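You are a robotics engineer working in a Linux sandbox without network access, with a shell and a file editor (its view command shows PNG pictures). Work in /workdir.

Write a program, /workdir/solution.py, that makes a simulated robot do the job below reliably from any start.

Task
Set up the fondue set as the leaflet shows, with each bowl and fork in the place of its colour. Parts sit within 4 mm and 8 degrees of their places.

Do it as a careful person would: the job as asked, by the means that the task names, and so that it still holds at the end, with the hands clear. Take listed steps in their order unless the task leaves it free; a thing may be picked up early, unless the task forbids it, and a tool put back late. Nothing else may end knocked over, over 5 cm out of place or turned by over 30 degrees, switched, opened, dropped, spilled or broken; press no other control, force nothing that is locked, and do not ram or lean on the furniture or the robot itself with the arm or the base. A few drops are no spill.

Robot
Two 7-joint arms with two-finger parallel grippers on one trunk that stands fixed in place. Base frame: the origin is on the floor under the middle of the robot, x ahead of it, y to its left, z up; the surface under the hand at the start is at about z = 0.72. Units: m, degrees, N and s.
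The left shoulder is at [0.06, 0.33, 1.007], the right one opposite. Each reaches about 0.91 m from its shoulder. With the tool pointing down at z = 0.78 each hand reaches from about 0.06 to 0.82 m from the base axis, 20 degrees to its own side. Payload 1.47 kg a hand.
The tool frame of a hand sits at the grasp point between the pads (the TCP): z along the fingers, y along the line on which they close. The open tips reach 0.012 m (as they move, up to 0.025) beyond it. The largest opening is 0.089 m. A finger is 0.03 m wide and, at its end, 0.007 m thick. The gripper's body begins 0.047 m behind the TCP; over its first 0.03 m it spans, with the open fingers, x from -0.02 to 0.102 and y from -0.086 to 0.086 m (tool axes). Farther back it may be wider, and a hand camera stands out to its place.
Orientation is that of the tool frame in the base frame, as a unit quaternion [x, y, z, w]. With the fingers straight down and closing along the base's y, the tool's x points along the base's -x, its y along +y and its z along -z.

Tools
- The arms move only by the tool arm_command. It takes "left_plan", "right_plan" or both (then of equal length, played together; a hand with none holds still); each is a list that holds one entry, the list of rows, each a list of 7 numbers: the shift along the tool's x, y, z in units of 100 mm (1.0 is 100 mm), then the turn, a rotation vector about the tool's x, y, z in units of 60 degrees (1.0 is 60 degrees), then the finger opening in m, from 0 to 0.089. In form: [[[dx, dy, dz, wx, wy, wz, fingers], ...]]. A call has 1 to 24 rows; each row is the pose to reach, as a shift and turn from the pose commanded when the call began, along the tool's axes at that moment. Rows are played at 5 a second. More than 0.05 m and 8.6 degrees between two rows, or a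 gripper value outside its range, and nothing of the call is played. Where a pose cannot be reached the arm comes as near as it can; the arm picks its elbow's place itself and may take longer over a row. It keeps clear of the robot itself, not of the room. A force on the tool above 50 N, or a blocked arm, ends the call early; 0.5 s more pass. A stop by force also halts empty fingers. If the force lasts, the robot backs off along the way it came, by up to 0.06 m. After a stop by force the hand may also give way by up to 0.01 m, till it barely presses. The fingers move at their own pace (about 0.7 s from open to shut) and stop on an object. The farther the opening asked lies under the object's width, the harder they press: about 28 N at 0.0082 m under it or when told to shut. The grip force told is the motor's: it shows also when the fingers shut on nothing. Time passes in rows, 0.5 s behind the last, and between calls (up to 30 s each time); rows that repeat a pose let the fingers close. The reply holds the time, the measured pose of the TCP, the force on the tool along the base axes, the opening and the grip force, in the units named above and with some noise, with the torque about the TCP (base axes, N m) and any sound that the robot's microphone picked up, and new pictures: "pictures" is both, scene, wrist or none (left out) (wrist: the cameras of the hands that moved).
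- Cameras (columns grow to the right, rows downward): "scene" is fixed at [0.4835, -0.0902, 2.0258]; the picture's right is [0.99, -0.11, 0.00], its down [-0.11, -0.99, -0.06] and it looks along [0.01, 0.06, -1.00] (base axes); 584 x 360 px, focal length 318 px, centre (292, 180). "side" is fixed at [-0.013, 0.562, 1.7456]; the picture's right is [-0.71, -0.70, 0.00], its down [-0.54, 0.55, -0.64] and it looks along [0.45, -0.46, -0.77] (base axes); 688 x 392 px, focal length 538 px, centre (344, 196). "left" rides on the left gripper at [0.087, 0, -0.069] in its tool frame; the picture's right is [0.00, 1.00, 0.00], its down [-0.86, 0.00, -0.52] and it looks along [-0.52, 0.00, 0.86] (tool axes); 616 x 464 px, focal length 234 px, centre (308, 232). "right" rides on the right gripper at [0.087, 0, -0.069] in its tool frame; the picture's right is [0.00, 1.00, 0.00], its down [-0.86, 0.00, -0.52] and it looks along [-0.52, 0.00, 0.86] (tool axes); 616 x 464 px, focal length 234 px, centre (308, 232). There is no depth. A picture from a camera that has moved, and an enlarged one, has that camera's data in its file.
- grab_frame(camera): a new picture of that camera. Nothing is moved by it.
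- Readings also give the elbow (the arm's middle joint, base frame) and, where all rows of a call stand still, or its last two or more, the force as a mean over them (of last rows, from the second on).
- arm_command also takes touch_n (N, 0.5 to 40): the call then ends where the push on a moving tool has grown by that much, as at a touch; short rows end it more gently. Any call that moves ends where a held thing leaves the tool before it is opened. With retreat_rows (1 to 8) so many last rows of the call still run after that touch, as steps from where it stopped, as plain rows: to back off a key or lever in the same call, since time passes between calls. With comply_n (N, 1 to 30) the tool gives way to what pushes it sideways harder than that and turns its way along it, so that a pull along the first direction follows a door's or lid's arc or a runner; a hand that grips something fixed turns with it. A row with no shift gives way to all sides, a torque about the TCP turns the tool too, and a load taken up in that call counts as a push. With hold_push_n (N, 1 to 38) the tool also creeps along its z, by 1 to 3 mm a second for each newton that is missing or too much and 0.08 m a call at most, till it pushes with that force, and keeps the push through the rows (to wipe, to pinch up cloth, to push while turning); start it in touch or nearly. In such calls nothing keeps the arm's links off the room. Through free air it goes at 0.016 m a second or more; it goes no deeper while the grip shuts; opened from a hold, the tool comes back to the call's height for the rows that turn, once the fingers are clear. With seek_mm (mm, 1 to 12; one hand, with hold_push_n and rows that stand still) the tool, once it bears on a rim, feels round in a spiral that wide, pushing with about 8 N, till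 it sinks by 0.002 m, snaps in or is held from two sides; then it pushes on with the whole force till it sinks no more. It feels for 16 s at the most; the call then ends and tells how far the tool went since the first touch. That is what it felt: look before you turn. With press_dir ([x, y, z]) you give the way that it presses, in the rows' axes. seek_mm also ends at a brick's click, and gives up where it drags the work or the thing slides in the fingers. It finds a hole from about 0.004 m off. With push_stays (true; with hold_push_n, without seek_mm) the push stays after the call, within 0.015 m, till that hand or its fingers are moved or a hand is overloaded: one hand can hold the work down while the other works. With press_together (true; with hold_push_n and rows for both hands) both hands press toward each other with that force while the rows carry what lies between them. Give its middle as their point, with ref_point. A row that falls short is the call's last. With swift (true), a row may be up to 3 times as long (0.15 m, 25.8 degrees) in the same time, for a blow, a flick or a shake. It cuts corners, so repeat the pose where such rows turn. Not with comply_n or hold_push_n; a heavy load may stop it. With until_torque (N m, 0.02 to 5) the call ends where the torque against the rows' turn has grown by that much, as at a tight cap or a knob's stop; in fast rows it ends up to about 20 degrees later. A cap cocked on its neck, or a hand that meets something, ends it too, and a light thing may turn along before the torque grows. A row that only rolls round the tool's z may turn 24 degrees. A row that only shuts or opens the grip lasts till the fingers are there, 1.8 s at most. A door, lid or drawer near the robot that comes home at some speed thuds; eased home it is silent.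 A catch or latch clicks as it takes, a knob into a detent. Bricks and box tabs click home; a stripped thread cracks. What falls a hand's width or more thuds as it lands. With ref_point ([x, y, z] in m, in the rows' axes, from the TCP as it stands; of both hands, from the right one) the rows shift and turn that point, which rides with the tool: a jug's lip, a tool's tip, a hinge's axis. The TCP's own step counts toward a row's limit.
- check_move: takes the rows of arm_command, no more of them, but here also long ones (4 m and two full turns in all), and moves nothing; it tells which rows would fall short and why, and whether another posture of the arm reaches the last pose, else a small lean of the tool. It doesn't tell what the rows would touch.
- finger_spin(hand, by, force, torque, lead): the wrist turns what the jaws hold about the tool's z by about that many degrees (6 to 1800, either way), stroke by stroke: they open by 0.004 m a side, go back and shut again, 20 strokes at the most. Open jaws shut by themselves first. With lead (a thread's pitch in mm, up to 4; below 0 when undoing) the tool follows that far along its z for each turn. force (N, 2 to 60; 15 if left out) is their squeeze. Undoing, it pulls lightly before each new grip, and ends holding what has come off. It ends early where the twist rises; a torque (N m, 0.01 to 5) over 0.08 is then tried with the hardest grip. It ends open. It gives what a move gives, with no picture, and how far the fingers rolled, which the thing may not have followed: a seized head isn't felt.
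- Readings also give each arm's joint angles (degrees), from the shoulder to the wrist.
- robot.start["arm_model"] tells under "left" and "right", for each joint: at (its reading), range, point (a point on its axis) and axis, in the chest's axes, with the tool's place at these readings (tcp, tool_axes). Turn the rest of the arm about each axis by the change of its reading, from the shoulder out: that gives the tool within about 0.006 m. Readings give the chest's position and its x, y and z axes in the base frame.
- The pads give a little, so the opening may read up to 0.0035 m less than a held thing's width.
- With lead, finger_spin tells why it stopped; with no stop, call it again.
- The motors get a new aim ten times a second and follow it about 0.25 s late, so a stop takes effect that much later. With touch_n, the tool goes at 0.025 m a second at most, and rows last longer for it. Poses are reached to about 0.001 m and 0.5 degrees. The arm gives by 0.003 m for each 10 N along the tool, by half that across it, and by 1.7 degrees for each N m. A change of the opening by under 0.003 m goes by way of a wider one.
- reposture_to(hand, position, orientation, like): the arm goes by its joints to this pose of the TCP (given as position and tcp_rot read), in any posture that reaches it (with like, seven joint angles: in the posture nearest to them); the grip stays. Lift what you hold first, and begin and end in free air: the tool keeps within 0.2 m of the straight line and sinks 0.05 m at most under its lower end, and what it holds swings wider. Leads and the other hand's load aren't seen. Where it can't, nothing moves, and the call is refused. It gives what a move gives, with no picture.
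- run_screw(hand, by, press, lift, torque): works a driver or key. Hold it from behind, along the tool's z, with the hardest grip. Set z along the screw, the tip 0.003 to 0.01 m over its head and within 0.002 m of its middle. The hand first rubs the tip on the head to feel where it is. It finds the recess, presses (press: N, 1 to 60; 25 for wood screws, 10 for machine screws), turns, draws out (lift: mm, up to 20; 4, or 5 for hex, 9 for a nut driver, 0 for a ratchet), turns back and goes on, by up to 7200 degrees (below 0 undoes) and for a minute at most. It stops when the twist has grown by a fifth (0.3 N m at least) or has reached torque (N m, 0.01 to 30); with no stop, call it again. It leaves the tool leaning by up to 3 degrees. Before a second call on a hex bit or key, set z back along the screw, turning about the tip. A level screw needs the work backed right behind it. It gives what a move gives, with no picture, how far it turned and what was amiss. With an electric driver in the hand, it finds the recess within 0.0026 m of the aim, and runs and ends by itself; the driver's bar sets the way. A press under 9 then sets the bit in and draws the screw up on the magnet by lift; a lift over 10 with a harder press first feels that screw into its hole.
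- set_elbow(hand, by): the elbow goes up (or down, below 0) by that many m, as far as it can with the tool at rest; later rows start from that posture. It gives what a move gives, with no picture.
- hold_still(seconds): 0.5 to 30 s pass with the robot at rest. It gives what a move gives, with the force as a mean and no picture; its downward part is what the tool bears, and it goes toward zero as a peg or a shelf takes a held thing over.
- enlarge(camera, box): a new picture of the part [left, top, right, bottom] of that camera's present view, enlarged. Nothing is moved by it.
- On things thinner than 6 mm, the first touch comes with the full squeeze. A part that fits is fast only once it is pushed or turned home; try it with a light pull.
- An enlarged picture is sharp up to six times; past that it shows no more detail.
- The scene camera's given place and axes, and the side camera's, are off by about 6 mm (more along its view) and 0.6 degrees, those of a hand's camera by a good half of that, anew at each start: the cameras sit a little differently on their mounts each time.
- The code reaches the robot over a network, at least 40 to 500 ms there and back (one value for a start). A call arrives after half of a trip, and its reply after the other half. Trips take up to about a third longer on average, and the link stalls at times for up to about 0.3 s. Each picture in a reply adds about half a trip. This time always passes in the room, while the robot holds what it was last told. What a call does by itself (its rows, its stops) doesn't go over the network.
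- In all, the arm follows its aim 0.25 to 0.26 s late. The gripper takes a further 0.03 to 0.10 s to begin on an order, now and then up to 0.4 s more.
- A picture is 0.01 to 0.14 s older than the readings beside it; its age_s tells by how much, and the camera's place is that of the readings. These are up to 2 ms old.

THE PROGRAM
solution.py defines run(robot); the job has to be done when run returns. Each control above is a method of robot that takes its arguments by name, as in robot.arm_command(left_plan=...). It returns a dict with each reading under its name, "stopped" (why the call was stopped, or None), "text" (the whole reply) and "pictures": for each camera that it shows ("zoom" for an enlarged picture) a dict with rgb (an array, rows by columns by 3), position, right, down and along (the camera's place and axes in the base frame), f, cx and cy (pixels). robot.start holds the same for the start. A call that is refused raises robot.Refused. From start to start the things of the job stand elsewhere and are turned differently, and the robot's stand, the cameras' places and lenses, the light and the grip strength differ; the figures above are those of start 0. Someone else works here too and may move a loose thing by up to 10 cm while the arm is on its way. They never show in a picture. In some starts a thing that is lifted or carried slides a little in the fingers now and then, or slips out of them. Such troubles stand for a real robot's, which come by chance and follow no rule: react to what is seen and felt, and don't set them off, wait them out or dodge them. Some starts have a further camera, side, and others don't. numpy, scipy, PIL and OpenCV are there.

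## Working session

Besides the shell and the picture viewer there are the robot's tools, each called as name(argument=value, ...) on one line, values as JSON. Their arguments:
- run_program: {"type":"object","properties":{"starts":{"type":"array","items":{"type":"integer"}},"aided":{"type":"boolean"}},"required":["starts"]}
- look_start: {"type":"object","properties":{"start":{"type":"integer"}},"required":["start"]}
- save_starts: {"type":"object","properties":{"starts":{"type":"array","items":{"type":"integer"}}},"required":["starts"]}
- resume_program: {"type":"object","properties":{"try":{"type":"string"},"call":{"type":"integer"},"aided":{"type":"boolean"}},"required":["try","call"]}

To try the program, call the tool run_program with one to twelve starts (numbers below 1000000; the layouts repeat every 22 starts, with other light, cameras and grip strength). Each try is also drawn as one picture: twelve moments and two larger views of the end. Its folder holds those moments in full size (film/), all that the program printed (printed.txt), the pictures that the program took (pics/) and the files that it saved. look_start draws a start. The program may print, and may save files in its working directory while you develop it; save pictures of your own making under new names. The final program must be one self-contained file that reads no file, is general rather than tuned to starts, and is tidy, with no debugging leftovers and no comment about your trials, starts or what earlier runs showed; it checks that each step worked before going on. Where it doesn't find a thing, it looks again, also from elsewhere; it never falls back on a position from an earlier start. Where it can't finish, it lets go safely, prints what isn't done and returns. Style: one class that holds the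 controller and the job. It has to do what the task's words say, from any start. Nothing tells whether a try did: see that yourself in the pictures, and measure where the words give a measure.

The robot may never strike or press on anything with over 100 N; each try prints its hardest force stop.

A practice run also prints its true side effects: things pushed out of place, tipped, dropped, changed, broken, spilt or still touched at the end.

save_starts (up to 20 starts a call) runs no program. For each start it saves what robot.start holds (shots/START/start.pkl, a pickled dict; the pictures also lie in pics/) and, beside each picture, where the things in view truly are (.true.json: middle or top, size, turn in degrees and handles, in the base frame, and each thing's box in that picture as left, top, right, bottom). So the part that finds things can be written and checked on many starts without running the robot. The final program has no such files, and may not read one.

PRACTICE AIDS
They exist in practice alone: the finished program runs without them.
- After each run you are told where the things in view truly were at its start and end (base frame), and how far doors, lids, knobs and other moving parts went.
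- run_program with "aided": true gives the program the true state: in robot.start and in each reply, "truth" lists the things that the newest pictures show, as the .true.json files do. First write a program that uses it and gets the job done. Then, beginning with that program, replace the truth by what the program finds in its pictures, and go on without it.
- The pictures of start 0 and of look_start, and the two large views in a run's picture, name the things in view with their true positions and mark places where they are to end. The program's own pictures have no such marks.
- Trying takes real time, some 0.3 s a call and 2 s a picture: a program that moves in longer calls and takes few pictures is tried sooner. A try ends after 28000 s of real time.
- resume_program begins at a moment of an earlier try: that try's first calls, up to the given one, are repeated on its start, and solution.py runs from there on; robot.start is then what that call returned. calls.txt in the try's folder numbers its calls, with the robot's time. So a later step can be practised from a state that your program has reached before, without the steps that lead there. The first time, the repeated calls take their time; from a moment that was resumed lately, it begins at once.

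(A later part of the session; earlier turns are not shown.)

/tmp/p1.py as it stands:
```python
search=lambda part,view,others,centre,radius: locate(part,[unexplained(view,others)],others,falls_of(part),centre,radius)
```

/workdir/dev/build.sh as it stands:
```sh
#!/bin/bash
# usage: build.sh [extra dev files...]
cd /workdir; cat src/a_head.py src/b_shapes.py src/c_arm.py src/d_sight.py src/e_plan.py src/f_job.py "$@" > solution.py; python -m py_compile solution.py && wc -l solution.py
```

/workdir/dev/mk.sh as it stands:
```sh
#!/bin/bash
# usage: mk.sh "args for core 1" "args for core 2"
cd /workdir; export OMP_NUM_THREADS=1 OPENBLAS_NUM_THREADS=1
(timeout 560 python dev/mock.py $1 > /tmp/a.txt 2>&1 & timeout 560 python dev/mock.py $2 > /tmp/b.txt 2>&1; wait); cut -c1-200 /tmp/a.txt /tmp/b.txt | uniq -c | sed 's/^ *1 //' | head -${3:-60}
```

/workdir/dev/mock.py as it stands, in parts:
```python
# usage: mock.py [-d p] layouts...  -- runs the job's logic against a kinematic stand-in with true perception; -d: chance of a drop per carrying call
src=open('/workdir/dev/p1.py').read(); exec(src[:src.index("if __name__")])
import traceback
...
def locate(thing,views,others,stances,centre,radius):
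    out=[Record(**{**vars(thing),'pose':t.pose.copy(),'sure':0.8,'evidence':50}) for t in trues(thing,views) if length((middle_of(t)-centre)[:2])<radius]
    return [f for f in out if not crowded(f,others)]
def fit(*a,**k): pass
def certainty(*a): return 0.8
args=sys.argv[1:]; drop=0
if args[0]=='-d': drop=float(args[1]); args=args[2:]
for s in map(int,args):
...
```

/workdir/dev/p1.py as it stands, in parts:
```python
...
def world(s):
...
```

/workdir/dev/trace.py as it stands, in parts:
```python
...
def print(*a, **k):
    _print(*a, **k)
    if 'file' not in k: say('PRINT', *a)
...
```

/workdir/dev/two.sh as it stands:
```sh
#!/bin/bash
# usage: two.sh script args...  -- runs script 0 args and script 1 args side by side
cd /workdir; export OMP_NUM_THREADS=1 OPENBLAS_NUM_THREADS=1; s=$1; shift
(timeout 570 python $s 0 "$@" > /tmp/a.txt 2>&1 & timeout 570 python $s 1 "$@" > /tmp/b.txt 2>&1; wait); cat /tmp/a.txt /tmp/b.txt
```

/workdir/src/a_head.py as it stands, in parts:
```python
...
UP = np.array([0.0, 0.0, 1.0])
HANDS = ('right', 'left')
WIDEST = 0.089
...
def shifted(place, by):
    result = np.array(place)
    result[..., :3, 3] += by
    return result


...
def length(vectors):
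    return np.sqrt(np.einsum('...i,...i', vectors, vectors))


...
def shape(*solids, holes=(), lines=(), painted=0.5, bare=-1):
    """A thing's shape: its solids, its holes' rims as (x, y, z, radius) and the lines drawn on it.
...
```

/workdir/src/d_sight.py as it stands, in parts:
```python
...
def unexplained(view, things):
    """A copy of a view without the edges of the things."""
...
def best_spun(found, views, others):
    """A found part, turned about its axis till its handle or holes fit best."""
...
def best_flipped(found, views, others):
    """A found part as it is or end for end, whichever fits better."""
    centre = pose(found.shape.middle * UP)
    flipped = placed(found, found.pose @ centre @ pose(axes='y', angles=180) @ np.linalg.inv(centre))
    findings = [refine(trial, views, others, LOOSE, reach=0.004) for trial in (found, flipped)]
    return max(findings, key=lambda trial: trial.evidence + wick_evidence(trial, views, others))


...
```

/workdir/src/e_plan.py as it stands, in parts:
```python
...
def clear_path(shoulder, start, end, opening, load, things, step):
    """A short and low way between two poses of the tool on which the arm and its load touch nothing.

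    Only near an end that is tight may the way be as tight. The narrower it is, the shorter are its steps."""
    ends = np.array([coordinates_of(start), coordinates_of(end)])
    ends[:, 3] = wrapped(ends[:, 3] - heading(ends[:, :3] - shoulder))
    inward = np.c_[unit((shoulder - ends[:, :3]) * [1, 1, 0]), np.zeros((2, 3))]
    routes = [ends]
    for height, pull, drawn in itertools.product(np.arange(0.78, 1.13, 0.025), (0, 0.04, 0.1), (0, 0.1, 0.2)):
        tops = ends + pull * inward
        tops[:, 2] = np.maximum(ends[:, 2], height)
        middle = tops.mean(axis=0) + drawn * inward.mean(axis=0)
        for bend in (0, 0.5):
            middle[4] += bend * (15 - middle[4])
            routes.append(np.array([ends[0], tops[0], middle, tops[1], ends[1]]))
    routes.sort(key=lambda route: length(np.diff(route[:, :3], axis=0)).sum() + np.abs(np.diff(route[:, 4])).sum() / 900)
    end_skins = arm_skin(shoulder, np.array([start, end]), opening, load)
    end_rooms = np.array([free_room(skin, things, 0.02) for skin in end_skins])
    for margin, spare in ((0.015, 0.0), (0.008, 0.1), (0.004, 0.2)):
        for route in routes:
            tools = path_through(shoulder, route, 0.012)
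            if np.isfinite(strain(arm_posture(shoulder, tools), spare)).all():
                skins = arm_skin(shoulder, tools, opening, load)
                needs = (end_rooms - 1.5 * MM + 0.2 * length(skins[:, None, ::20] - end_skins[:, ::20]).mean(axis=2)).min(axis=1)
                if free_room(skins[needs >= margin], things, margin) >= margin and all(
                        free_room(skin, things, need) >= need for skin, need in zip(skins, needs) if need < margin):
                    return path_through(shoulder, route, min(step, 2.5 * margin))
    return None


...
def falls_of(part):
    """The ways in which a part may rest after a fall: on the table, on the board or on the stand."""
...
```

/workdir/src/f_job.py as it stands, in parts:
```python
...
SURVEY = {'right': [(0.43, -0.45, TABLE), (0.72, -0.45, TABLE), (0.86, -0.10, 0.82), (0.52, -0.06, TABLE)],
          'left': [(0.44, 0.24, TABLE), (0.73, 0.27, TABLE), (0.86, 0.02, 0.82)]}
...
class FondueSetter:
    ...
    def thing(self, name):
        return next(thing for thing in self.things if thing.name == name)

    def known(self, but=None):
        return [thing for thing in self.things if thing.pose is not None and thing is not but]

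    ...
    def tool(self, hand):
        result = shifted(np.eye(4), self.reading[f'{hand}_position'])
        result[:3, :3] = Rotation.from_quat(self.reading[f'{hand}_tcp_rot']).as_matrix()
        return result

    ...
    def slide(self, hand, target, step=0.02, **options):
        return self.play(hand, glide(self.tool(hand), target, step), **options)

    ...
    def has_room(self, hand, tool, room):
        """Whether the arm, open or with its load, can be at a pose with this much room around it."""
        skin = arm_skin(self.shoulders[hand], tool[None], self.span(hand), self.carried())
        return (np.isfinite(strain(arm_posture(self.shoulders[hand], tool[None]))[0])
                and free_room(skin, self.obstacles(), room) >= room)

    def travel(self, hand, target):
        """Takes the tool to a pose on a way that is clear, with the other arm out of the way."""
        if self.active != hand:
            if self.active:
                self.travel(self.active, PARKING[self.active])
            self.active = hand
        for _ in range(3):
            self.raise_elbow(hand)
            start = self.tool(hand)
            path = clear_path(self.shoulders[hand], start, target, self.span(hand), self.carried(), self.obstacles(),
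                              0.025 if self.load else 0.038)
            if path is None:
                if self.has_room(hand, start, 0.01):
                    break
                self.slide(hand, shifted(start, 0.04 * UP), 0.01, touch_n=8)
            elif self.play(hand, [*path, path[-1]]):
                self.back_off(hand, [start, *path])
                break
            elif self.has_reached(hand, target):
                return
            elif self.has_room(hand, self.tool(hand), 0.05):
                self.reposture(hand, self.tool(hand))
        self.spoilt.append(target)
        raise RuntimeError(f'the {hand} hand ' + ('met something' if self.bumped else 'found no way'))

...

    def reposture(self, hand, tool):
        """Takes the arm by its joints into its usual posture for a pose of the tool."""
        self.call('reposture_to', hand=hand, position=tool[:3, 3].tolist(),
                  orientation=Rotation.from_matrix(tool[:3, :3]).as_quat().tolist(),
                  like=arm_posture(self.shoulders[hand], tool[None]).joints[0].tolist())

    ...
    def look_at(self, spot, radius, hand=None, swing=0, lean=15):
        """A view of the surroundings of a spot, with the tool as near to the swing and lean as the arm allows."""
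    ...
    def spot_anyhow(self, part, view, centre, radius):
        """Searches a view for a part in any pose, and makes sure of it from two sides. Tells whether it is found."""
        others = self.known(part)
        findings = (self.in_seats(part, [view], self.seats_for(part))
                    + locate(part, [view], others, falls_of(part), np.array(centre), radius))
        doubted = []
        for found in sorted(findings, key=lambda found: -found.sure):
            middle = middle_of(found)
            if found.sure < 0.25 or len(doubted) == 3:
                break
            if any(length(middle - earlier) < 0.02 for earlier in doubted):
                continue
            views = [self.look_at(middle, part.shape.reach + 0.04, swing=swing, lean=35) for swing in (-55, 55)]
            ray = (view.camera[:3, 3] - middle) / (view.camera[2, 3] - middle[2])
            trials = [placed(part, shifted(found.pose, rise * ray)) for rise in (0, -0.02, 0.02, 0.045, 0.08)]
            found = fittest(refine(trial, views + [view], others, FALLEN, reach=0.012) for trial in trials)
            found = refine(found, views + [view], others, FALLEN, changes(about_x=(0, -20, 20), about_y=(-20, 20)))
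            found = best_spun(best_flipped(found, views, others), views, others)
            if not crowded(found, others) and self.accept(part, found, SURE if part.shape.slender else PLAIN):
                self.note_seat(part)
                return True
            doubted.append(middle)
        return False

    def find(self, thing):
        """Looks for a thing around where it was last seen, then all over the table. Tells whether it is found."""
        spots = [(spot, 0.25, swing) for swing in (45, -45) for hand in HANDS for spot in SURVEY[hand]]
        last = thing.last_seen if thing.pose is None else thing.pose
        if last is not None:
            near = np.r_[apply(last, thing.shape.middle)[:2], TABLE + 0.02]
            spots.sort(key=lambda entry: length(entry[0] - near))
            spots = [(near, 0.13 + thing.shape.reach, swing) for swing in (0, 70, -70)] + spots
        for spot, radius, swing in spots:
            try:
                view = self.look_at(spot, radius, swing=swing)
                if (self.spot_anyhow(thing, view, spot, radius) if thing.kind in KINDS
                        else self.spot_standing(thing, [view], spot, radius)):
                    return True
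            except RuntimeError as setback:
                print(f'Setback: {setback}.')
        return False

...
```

```bash
cd /workdir; cat dev/p1.py; cat dev/lib.py; grep -h "found no way" -B3 runs/016_*/log.txt runs/017_*/log.txt | grep -v '\]    [lr] n' | cut -c1-150 | head -60
```

```text
# offline planning over the true layouts
exec(open('/workdir/dev/lib.py').read())
NAMES={'cup':'candle cup','tea light':'tea light','ring':'pot ring','pot':'fondue pot','lid':'fondue lid'}
def world(s):
    R=Record(start=pickle.load(open(ROOT+f'shots/{s}/start.pkl','rb')),Refused=KeyError)
    J=FondueSetter(R); T=truth(s); get=lambda n:[t for t in T if t['name']==n]
    b=get('fondue board')[0]; J.thing('board').pose=pose((*b['centre'][:2],TABLE),'z',b['yaw'])@pose((0,-0.02,0))
    f=[t for t in T if 'fork' in t['name'] and t['name'][0] in 'yrg'][0]; k={'y':3,'r':1,'g':0}[f['name'][0]]
    rack=J.thing('rack'); rack.pose=pose((*f['centre'][:2],TABLE),'z',f['yaw']+90)@pose((-0.12,-RACK_FORKS[k][1]*MM,0))
    r=get('pot ring')[0]; J.thing('tray').pose=pose((*r['centre'][:2],TABLE),'z',r['yaw']+90)@pose((-0.0715,-0.062,0))
    L=pickle.load(open(ROOT+'dev/leaflets.pkl','rb'))[s%22]; J.thing('leaflet').pose=pose((L[0,3]+(TABLE-L[2,3])*0.3,L[1,3],TABLE),'z',heading(L[:3,0]))
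    legs=iter(RACK_SEATS['leg'])
    for p in J.parts:
        if p.kind=='leg': p.pose=J.seat_pose(rack,next(legs)); p.base=rack
        elif p.kind=='fork': p.pose=J.seat_pose(rack,RACK_SEATS['fork'][('green','red','blue','yellow').index(p.colour)]); p.base=rack
        else:
            t=get(NAMES.get(p.kind,f'{p.colour} dip bowl'))
            if not t: print('  no truth for',p.name); p.done=True; continue
            t=t[0]; p.pose=pose(t['centre'],'z',t['yaw'])@pose(-p.shape.middle)
            if p.pose[2,3]<TABLE: p.pose[2,3]=TABLE
    return J
if __name__=='__main__':
  for s in map(int,sys.argv[1:]):
    J=world(s); out=[]; t0=time.time(); here={h:PARKING[h] for h in HANDS}
    for p in J.parts:
        for k in range(3):
            if p.done: break
            try: m=J.plan(p)
            except RuntimeError as e: out.append(f'{p.name}:FAIL'); p.pose=J.seat_pose(J.thing(p.carrier),p.seat); p.done=True; break
            sh=J.shoulders[m.hand]; hov=J.above(p,m.grasp); flag=''
            if clear_path(sh,here[m.hand],hov,m.grasp.width+ROOM,np.zeros((0,3)),J.known(),0.03) is None: flag+='!go'
            d=KINDS[p.kind].depth; c=apply(np.linalg.inv(m.grasp.place),p.shape.skin); A=shifted(p.pose@m.grasp.place,UP*(HOVER+(d if p.base else 0.01))); B=shifted(m.goal.pose@m.grasp.place,UP*(m.goal.depth+HOVER))
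            path=clear_path(sh,A,B,m.grasp.width,c,J.known(p),0.03)
            if path is None: flag+='!carry'
            p.pose=m.goal.pose; p.base=m.goal.base; J.active=m.hand; here={h:PARKING[h] for h in HANDS}; here[m.hand]=J.above(p,m.grasp)
            dd,tt,ss=misplacement(p,J.seat_pose(J.thing(p.carrier),p.seat)); p.done=dd<0.003 and tt<5 and ss<5
            out.append(f"{p.name.replace(' ','')[:2] if p.kind not in('bowl','fork') else p.name[0]+p.kind[0].upper()}:{m.hand[0]}{coordinates_of(m.grasp.place)[4]:.0f}{'w' if m.grasp.width<0.01 and p.kind=='bowl' else ''}/{m.cost:.1f}{'' if p.done else '>>'}{flag}")
    print(s,f'{time.time()-t0:.0f}s',' '.join(o for o in out if '!' in o or '>' in o or 'FAIL' in o or float(o.split('/')[1])>1.2),flush=True)
import pickle,sys,time,json,glob,os
ROOT='/workdir/'; sys.path.insert(0,ROOT+'dev'); from mv import mont,fitpad
for f in ('a_head','b_shapes','c_arm','d_sight','e_plan','f_job'): exec(compile(open(ROOT+f'src/{f}.py').read(),f,'exec'))
def body_of(tool,width):
    solids,skin=fingers(int(round(width/MM)))
    return Record(pose=tool,shape=Record(solids=solids))
def load_views(path):
    out={}
    for p in pickle.load(open(path,'rb')):
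        v=make_view(p,p['hand'],body_of(camera_pose(p)@np.linalg.inv(p['mount']),p['width'])); v.rgb=p['rgb']; v.name=p['name']; out[p['name']]=v
    return out
def draw(view,things,scale=2,colour=(0,255,255)):
    im=cv2.resize(np.ascontiguousarray(view.rgb),None,fx=scale,fy=scale,interpolation=cv2.INTER_CUBIC)
    for t in things:
        if t.pose is None: continue
        d=length(t.pose[:3,3]-view.camera[:3,3])/view.f
        P,_=outline(t,view.camera[:3,3],max(4*d,0.002),[view.body]+[o for o in things if o.pose is not None])
        for u in project(view,P):
            if np.abs(u).max()<3000: cv2.circle(im,tuple(int(x) for x in ((u+0.5)*scale-0.5)*16),16,colour,-1,cv2.LINE_AA,4)
    return im
def truth(s):
    out={}
    for ss in (s,s+22):
      for f in sorted(glob.glob(ROOT+f'shots/{ss}/pics/*.true.json')):
        for t in json.load(open(f))['things']: out[(t['name'],tuple(np.round(t['centre'],2)))]=t
    return list(out.values())
def save(im,path='/tmp/m.png'): cv2.imwrite(path,im[...,::-1])
def rectify(view,frame,xs,ys,scale=3,grid=10):
    """frame plane z=0; x range xs, y range ys (mm); picture right = +x, up = +y"""
    X,Y=np.meshgrid(np.arange(xs[0],xs[1],1/scale),np.arange(ys[1],ys[0],-1/scale))
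    im=sample(view.rgb,project(view,apply(frame,np.stack([X,Y,0*X],-1)*MM)),cv2.INTER_CUBIC)
    return im
def gridon(im,xs,ys,scale,grid=10,label=2):
    im=np.ascontiguousarray(im,np.uint8); o=im.copy()
    for x in range(int(np.ceil(xs[0]/grid))*grid,xs[1],grid):
        u=int(round((x-xs[0])*scale)); cv2.line(o,(u,0),(u,im.shape[0]),(0,255,255),1)
        if x%(grid*label)==0: cv2.putText(im,str(x),(u+1,12),0,0.4,(255,255,0),1); cv2.putText(o,str(x),(u+1,12),0,0.4,(255,255,0),1)
    for y in range(int(np.ceil(ys[0]/grid))*grid,ys[1],grid):
        v=int(round((ys[1]-y)*scale)); cv2.line(o,(0,v),(im.shape[1],v),(0,255,255),1)
        if y%(grid*label)==0: cv2.putText(im,str(y),(1,v-2),0,0.4,(255,255,0),1); cv2.putText(o,str(y),(1,v-2),0,0.4,(255,255,0),1)
    return cv2.addWeighted(im,0.75,o,0.25,0)
def calibrated(s):
    V=load_views(ROOT+f'runs/010_start{s}/views.pkl'); mounts,bp=pickle.load(open(ROOT+f'dev/cal{s}.pkl','rb'))
    for v in V.values(): v.camera=v.given@mounts[v.hand]
    return V,bp
def crop(view,thing,others=(),size=300,over=True,grow=1.5):
    c=project(view,apply(thing.pose,thing.shape.middle)); d=length(apply(thing.pose,thing.shape.middle)-view.camera[:3,3])
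    r=grow*thing.shape.reach*view.f/d; k=size/2/r
    M=np.array([[k,0,size/2-k*c[0]],[0,k,size/2-k*c[1]]])
    im=cv2.warpAffine(np.ascontiguousarray(view.rgb),M,(size,size),flags=cv2.INTER_CUBIC)
    if over:
        P,_=outline(thing,view.camera[:3,3],max(7/k*d/view.f,0.0005),[view.body,*others])
        for u in project(view,P): cv2.circle(im,tuple(int(x) for x in (M@np.r_[u,1])*16),12,(0,255,255),-1,cv2.LINE_AA,4)
    return im
def load_run(name):
    d=sorted(glob.glob(ROOT+f'runs/{name}*'),key=len)[0]; T=pickle.load(open(d+'/trace.pkl','rb')); out=[]
    for meta,f in zip(T['views'],sorted(glob.glob(d+'/pics/*_zoom.png'),key=lambda f:int(os.path.basename(f).split('_')[0]))):
        out.append((meta,f))
    return T,out
def run_view(entry,mounts=None):
    meta,f=entry; p=json.load(open(f[:-4]+'.json')); p['rgb']=np.ascontiguousarray(cv2.imread(f)[...,::-1])


    v=make_view(p,meta['hand'],body_of(meta['tool'],meta['width'])); v.rgb=p['rgb']; v.camera=v.given@(mounts[v.hand] if mounts else meta['mount']); v.meta=meta; v.file=f
    return v
def things_from(snap):
    return [Record(name=n,kind=k,colour=c,shape=SHAPES[k],pose=p,base=None,carrier=None,done=False) for n,k,c,p in snap]
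[62 237s]    set_elbow 0.063 None el 192 -> 42 tool moved 0.3
[62 239s] PRINT Setback: the right hand found no way.
--
[67 255s]    set_elbow 0.159 None el 306 -> 59 tool moved 0.6
[67 273s] PRINT Setback: the right hand found no way.
--
[73 300s]    set_elbow 0.05 None el 172 -> 42 tool moved 0.9
[73 302s] PRINT Setback: the right hand found no way.
--
[279 1030s]    set_elbow 0.163 None el 311 -> 31 tool moved 0.5
[279 1033s] PRINT Setback: the left hand found no way.
[279 1033s] PRINT Setback: the left hand found no way.
[283 1052s] PRINT Setback: the left hand found no way.
--
[754 2656s]    set_elbow 0.194 None el 343 -> 64 tool moved 0.5
[754 2658s] PRINT Setback: the left hand found no way.
[754 2658s] PRINT Setback: the left hand found no way.
[758 2677s] PRINT Setback: the left hand found no way.
--
[236 847s] PRINT Setback: the left hand found no way.
[236 847s] PRINT Setback: the left hand found no way.
[236 847s] PRINT Setback: the left hand found no way.
[236 847s] PRINT Setback: the left hand found no way.
--
[116 402s]    set_elbow 0.089 None el 233 -> 50 tool moved 0.8
[116 404s] PRINT Setback: the right hand found no way.
--
[317 928s] PRINT Setback: the right hand found no way.
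--
[343 1005s]    set_elbow 0.084 None el 248 -> 99 tool moved 0.4
[345 1012s] PRINT Setback: the left hand found no way.
--
[357 1060s]    set_elbow 0.243 None el 393 -> 232 tool moved 0.5
[357 1062s] PRINT Setback: the left hand found no way.
--
[290 945s]    set_elbow 0.031 None el 155 -> 58 tool moved 0.1
[290 959s] PRINT Setback: the right hand found no way.
[295 978s]    set_elbow 0.126 None el 274 -> 55 tool moved 0.6
[295 980s] PRINT Setback: the right hand found no way.
--
[606 2084s] accept leg FAILED 0.14 moved  [0.4093 0.4186 0.8208] tilt 89.9 yaw 90.0 | err [ -5.7 223.6  52.8] true tilt 0 yaw -90.0
[606 2084s] PRINT Setback: the left hand found no way.
--
[609 2090s]    set_elbow 0.087 None el 250 -> 52 tool moved 0.3
[612 2111s]    set_elbow 0.3 None el 421 -> 420 tool moved 0.1
[612 2112s] PRINT Setback: the left hand found no way.
--
[1736 5075s] accept yellow fork OK 0.58 moved [-1.7 -0.4 -1.4] [0.4343 0.0528 0.9402] tilt 0.5 yaw 10.8 | err [0.3 0.8 0.2] true tilt 0 yaw 12.0
[1736 5075s] accept board FAILED 0.00 moved [0. 0. 0.] [ 0.4782 -0.0256  0.779 ] tilt 0.0 yaw 11.3 | err [-0.8 -0.6  0. ] true tilt 0 yaw 11.0
[1736 5075s] PRINT Setback: the board is not where it was.
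[1736 5075s] PRINT Setback: the left hand found no way.
[1736 5075s] PRINT Setback: the left hand found no way.
[1736 5075s] PRINT Setback: the left hand found no way.
[1736 5075s] PRINT Setback: the left hand found no way.
--
[584 1477s] spot_anyhow ring False cpu 331
[585 1477s]    set_elbow 0.115 None el 199 -> 43 tool moved 1.6
[587 1485s] PRINT Setback: the left hand found no way.
--
[591 1503s] SHORT time_s: 1506.7 left_position: [0.2165, 0.3975, 0.9325] left_tcp_rot: [0.778, -0.561, 0.231, 0.165] left_ft_force: [0.1, 0.1, 0.8] le
```

```bash
cd /workdir; cat > dev/pb.py <<'EOF'
# bench: paths between random look poses.  usage: pb.py half [patch]
src=open('/workdir/dev/p1.py').read(); exec(src[:src.index("if __name__")])
half=int(sys.argv[1])
for f in sys.argv[2:]: exec(open(f).read())
rng=np.random.default_rng(half); n=bad=0; t=0; tb=0; L=0
for s in range(half,22,4):
    J=world(s)
    for hand in HANDS:
        sh=J.shoulders[hand]
        def look(spot,swing,lean,radius):
            got=[]; J.travel=lambda h,t:got.append(t); J.view=lambda *a:None
            try: J.look_at(spot,radius,hand,swing,lean)
            except RuntimeError: return None
            return got[0]
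        for k in range(14):
            spot=np.array([rng.uniform(0.3,0.8),rng.uniform(-0.3,0.3)+sh[1]*0.5,0.74]); r=rng.choice([0.07,0.18])
            A=look(spot,rng.choice([-70,-55,0,55,70]),rng.choice([15,35,55]),r); B=look(spot+np.r_[rng.normal(size=2)*0.08*(k%2),0],rng.choice([-70,-55,55,70]),rng.choice([15,35,55]),r)
            if A is None or B is None: continue
            t0=time.time(); P=clear_path(sh,A,B,WIDEST,np.zeros((0,3)),J.known(),0.038); n+=1; t+=time.time()-t0
            if P is None: bad+=1; tb+=time.time()-t0
            else: L+=len(P)
print(n,'pairs',bad,'failed',f'cpu {t:.1f} (failed {tb:.1f}) rows {L/(n-bad):.1f}')
EOF
dev/two.sh dev/pb.py
```

```text
168 pairs 9 failed cpu 10.2 (failed 6.8) rows 16.6
168 pairs 5 failed cpu 9.2 (failed 3.9) rows 17.5
```

```bash
cd /workdir; python - <<'EOF'
import re
p='src/e_plan.py'; s=open(p).read()
old=s[s.index("    routes = [ends]\n"):s.index("    routes.sort(")]
new='''    routes = [ends]
    for height, pull, drawn in itertools.product(np.arange(0.78, 1.13, 0.025), (0, 0.04, 0.1, -0.06), (0, 0.1, 0.2, -0.1)):
        tops = ends + pull * inward
        tops[:, 2] = np.maximum(ends[:, 2], height)
        middle = tops.mean(axis=0) + drawn * inward.mean(axis=0)
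        for lean in (middle[4], middle[4] / 2 + 7, 0):
            routes.append(np.array([ends[0], tops[0], np.r_[middle[:4], lean, middle[5]], tops[1], ends[1]]))
'''
s=s.replace(old,new); open(p,'w').write(s)
EOF
dev/two.sh dev/pb.py
```

```text
168 pairs 0 failed cpu 5.9 (failed 0.0) rows 17.6
168 pairs 0 failed cpu 8.5 (failed 0.0) rows 17.4
```

```bash
cd /workdir; python - <<'EOF'
p='src/f_job.py'; s=open(p).read()
def rep(a,b):
    global s
    assert s.count(a)==1,(s.count(a),a); s=s.replace(a,b)
rep('''            elif self.has_room(hand, self.tool(hand), 0.05):
                self.reposture(hand, self.tool(hand))
''','''            else:
                self.untwist(hand)
''')
rep('''    def reposture(self, hand, tool):''','''    def untwist(self, hand):
        """Lifts the tool into free air and brings the arm back into its usual posture there."""
        for _ in range(4):
            if self.has_room(hand, self.tool(hand), 0.1):
                self.reposture(hand, self.tool(hand))
                return
            self.slide(hand, shifted(self.tool(hand), 0.05 * UP), 0.01, touch_n=8)

    def reposture(self, hand, tool):''')
rep('''                    + locate(part, [view], others, falls_of(part), np.array(centre), radius))''',
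'''                    + locate(part, [unexplained(view, others)], others, falls_of(part), np.array(centre), radius))''')
rep('''            if found.sure < 0.25 or len(doubted) == 3:''','''            if found.sure < 0.2 or len(doubted) == 3:''')
rep('''        spots = [(spot, 0.25, swing) for swing in (45, -45) for hand in HANDS for spot in SURVEY[hand]]
''','''        looks = [(spot, 0.25, swing, lean) for swing, lean in ((45, 15), (-45, 40)) for spot in sum(SURVEY.values(), [])]
''')
rep('''            spots.sort(key=lambda entry: length(entry[0] - near))
            spots = [(near, 0.13 + thing.shape.reach, swing) for swing in (0, 70, -70)] + spots
        for spot, radius, swing in spots:
            try:
                view = self.look_at(spot, radius, swing=swing)
''','''            looks.sort(key=lambda look: length(look[0] - near))
            looks[:0] = [(near, 0.13 + thing.shape.reach, *slant) for slant in ((0, 15), (70, 40), (-70, 40), (0, 55))]
        for spot, radius, swing, lean in looks:
            try:
                view = self.look_at(spot, radius, swing=swing, lean=lean)
''')
open(p,'w').write(s)
p='dev/mock.py'; s=open(p).read()
rep("def fit(*a,**k): pass","def fit(*a,**k): pass\ndef best_spun(f,*a): return f\ndef best_flipped(f,*a): return f\ndef unexplained(v,t): return v")
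open(p,'w').write(s)
EOF
dev/mk.sh "19 3" "-d 0.1 0 8"
```

```text
start 19
The fondue set is set up.
   231 calls 656s sim 97 pics, cpu 13s, wrong: []
start 3
The fondue set is set up.
   238 calls 690s sim 97 pics, cpu 13s, wrong: []
start 0
   DROP tea light 0 [ 0.419 -0.135  0.752]
Setback: the tea light slipped out of the fingers.
   DROP blue bowl 0 [0.603 0.003 0.765]
Setback: the blue bowl slipped out of the fingers.
      4 Setback: no hand can bring the blue bowl to its place.
Stopped: the blue bowl could not be set in its place.
Not done: blue bowl, green bowl, yellow bowl, red bowl, blue fork, green fork, yellow fork, red fork, pot, lid.
   140 calls 439s sim 66 pics, cpu 83s, wrong: ['blue bowl', 'green bowl', 'yellow bowl', 'red bowl', 'blue fork', 'green fork', 'yellow fork', 'red fork', 'pot', 'lid']
start 8
The fondue set is set up.
   237 calls 687s sim 97 pics, cpu 13s, wrong: []
```

```bash
cd /workdir; dev/build.sh dev/trace.py; rm -rf /tmp/src_v4; cp -r src /tmp/src_v4
```

```text
1688 solution.py
```

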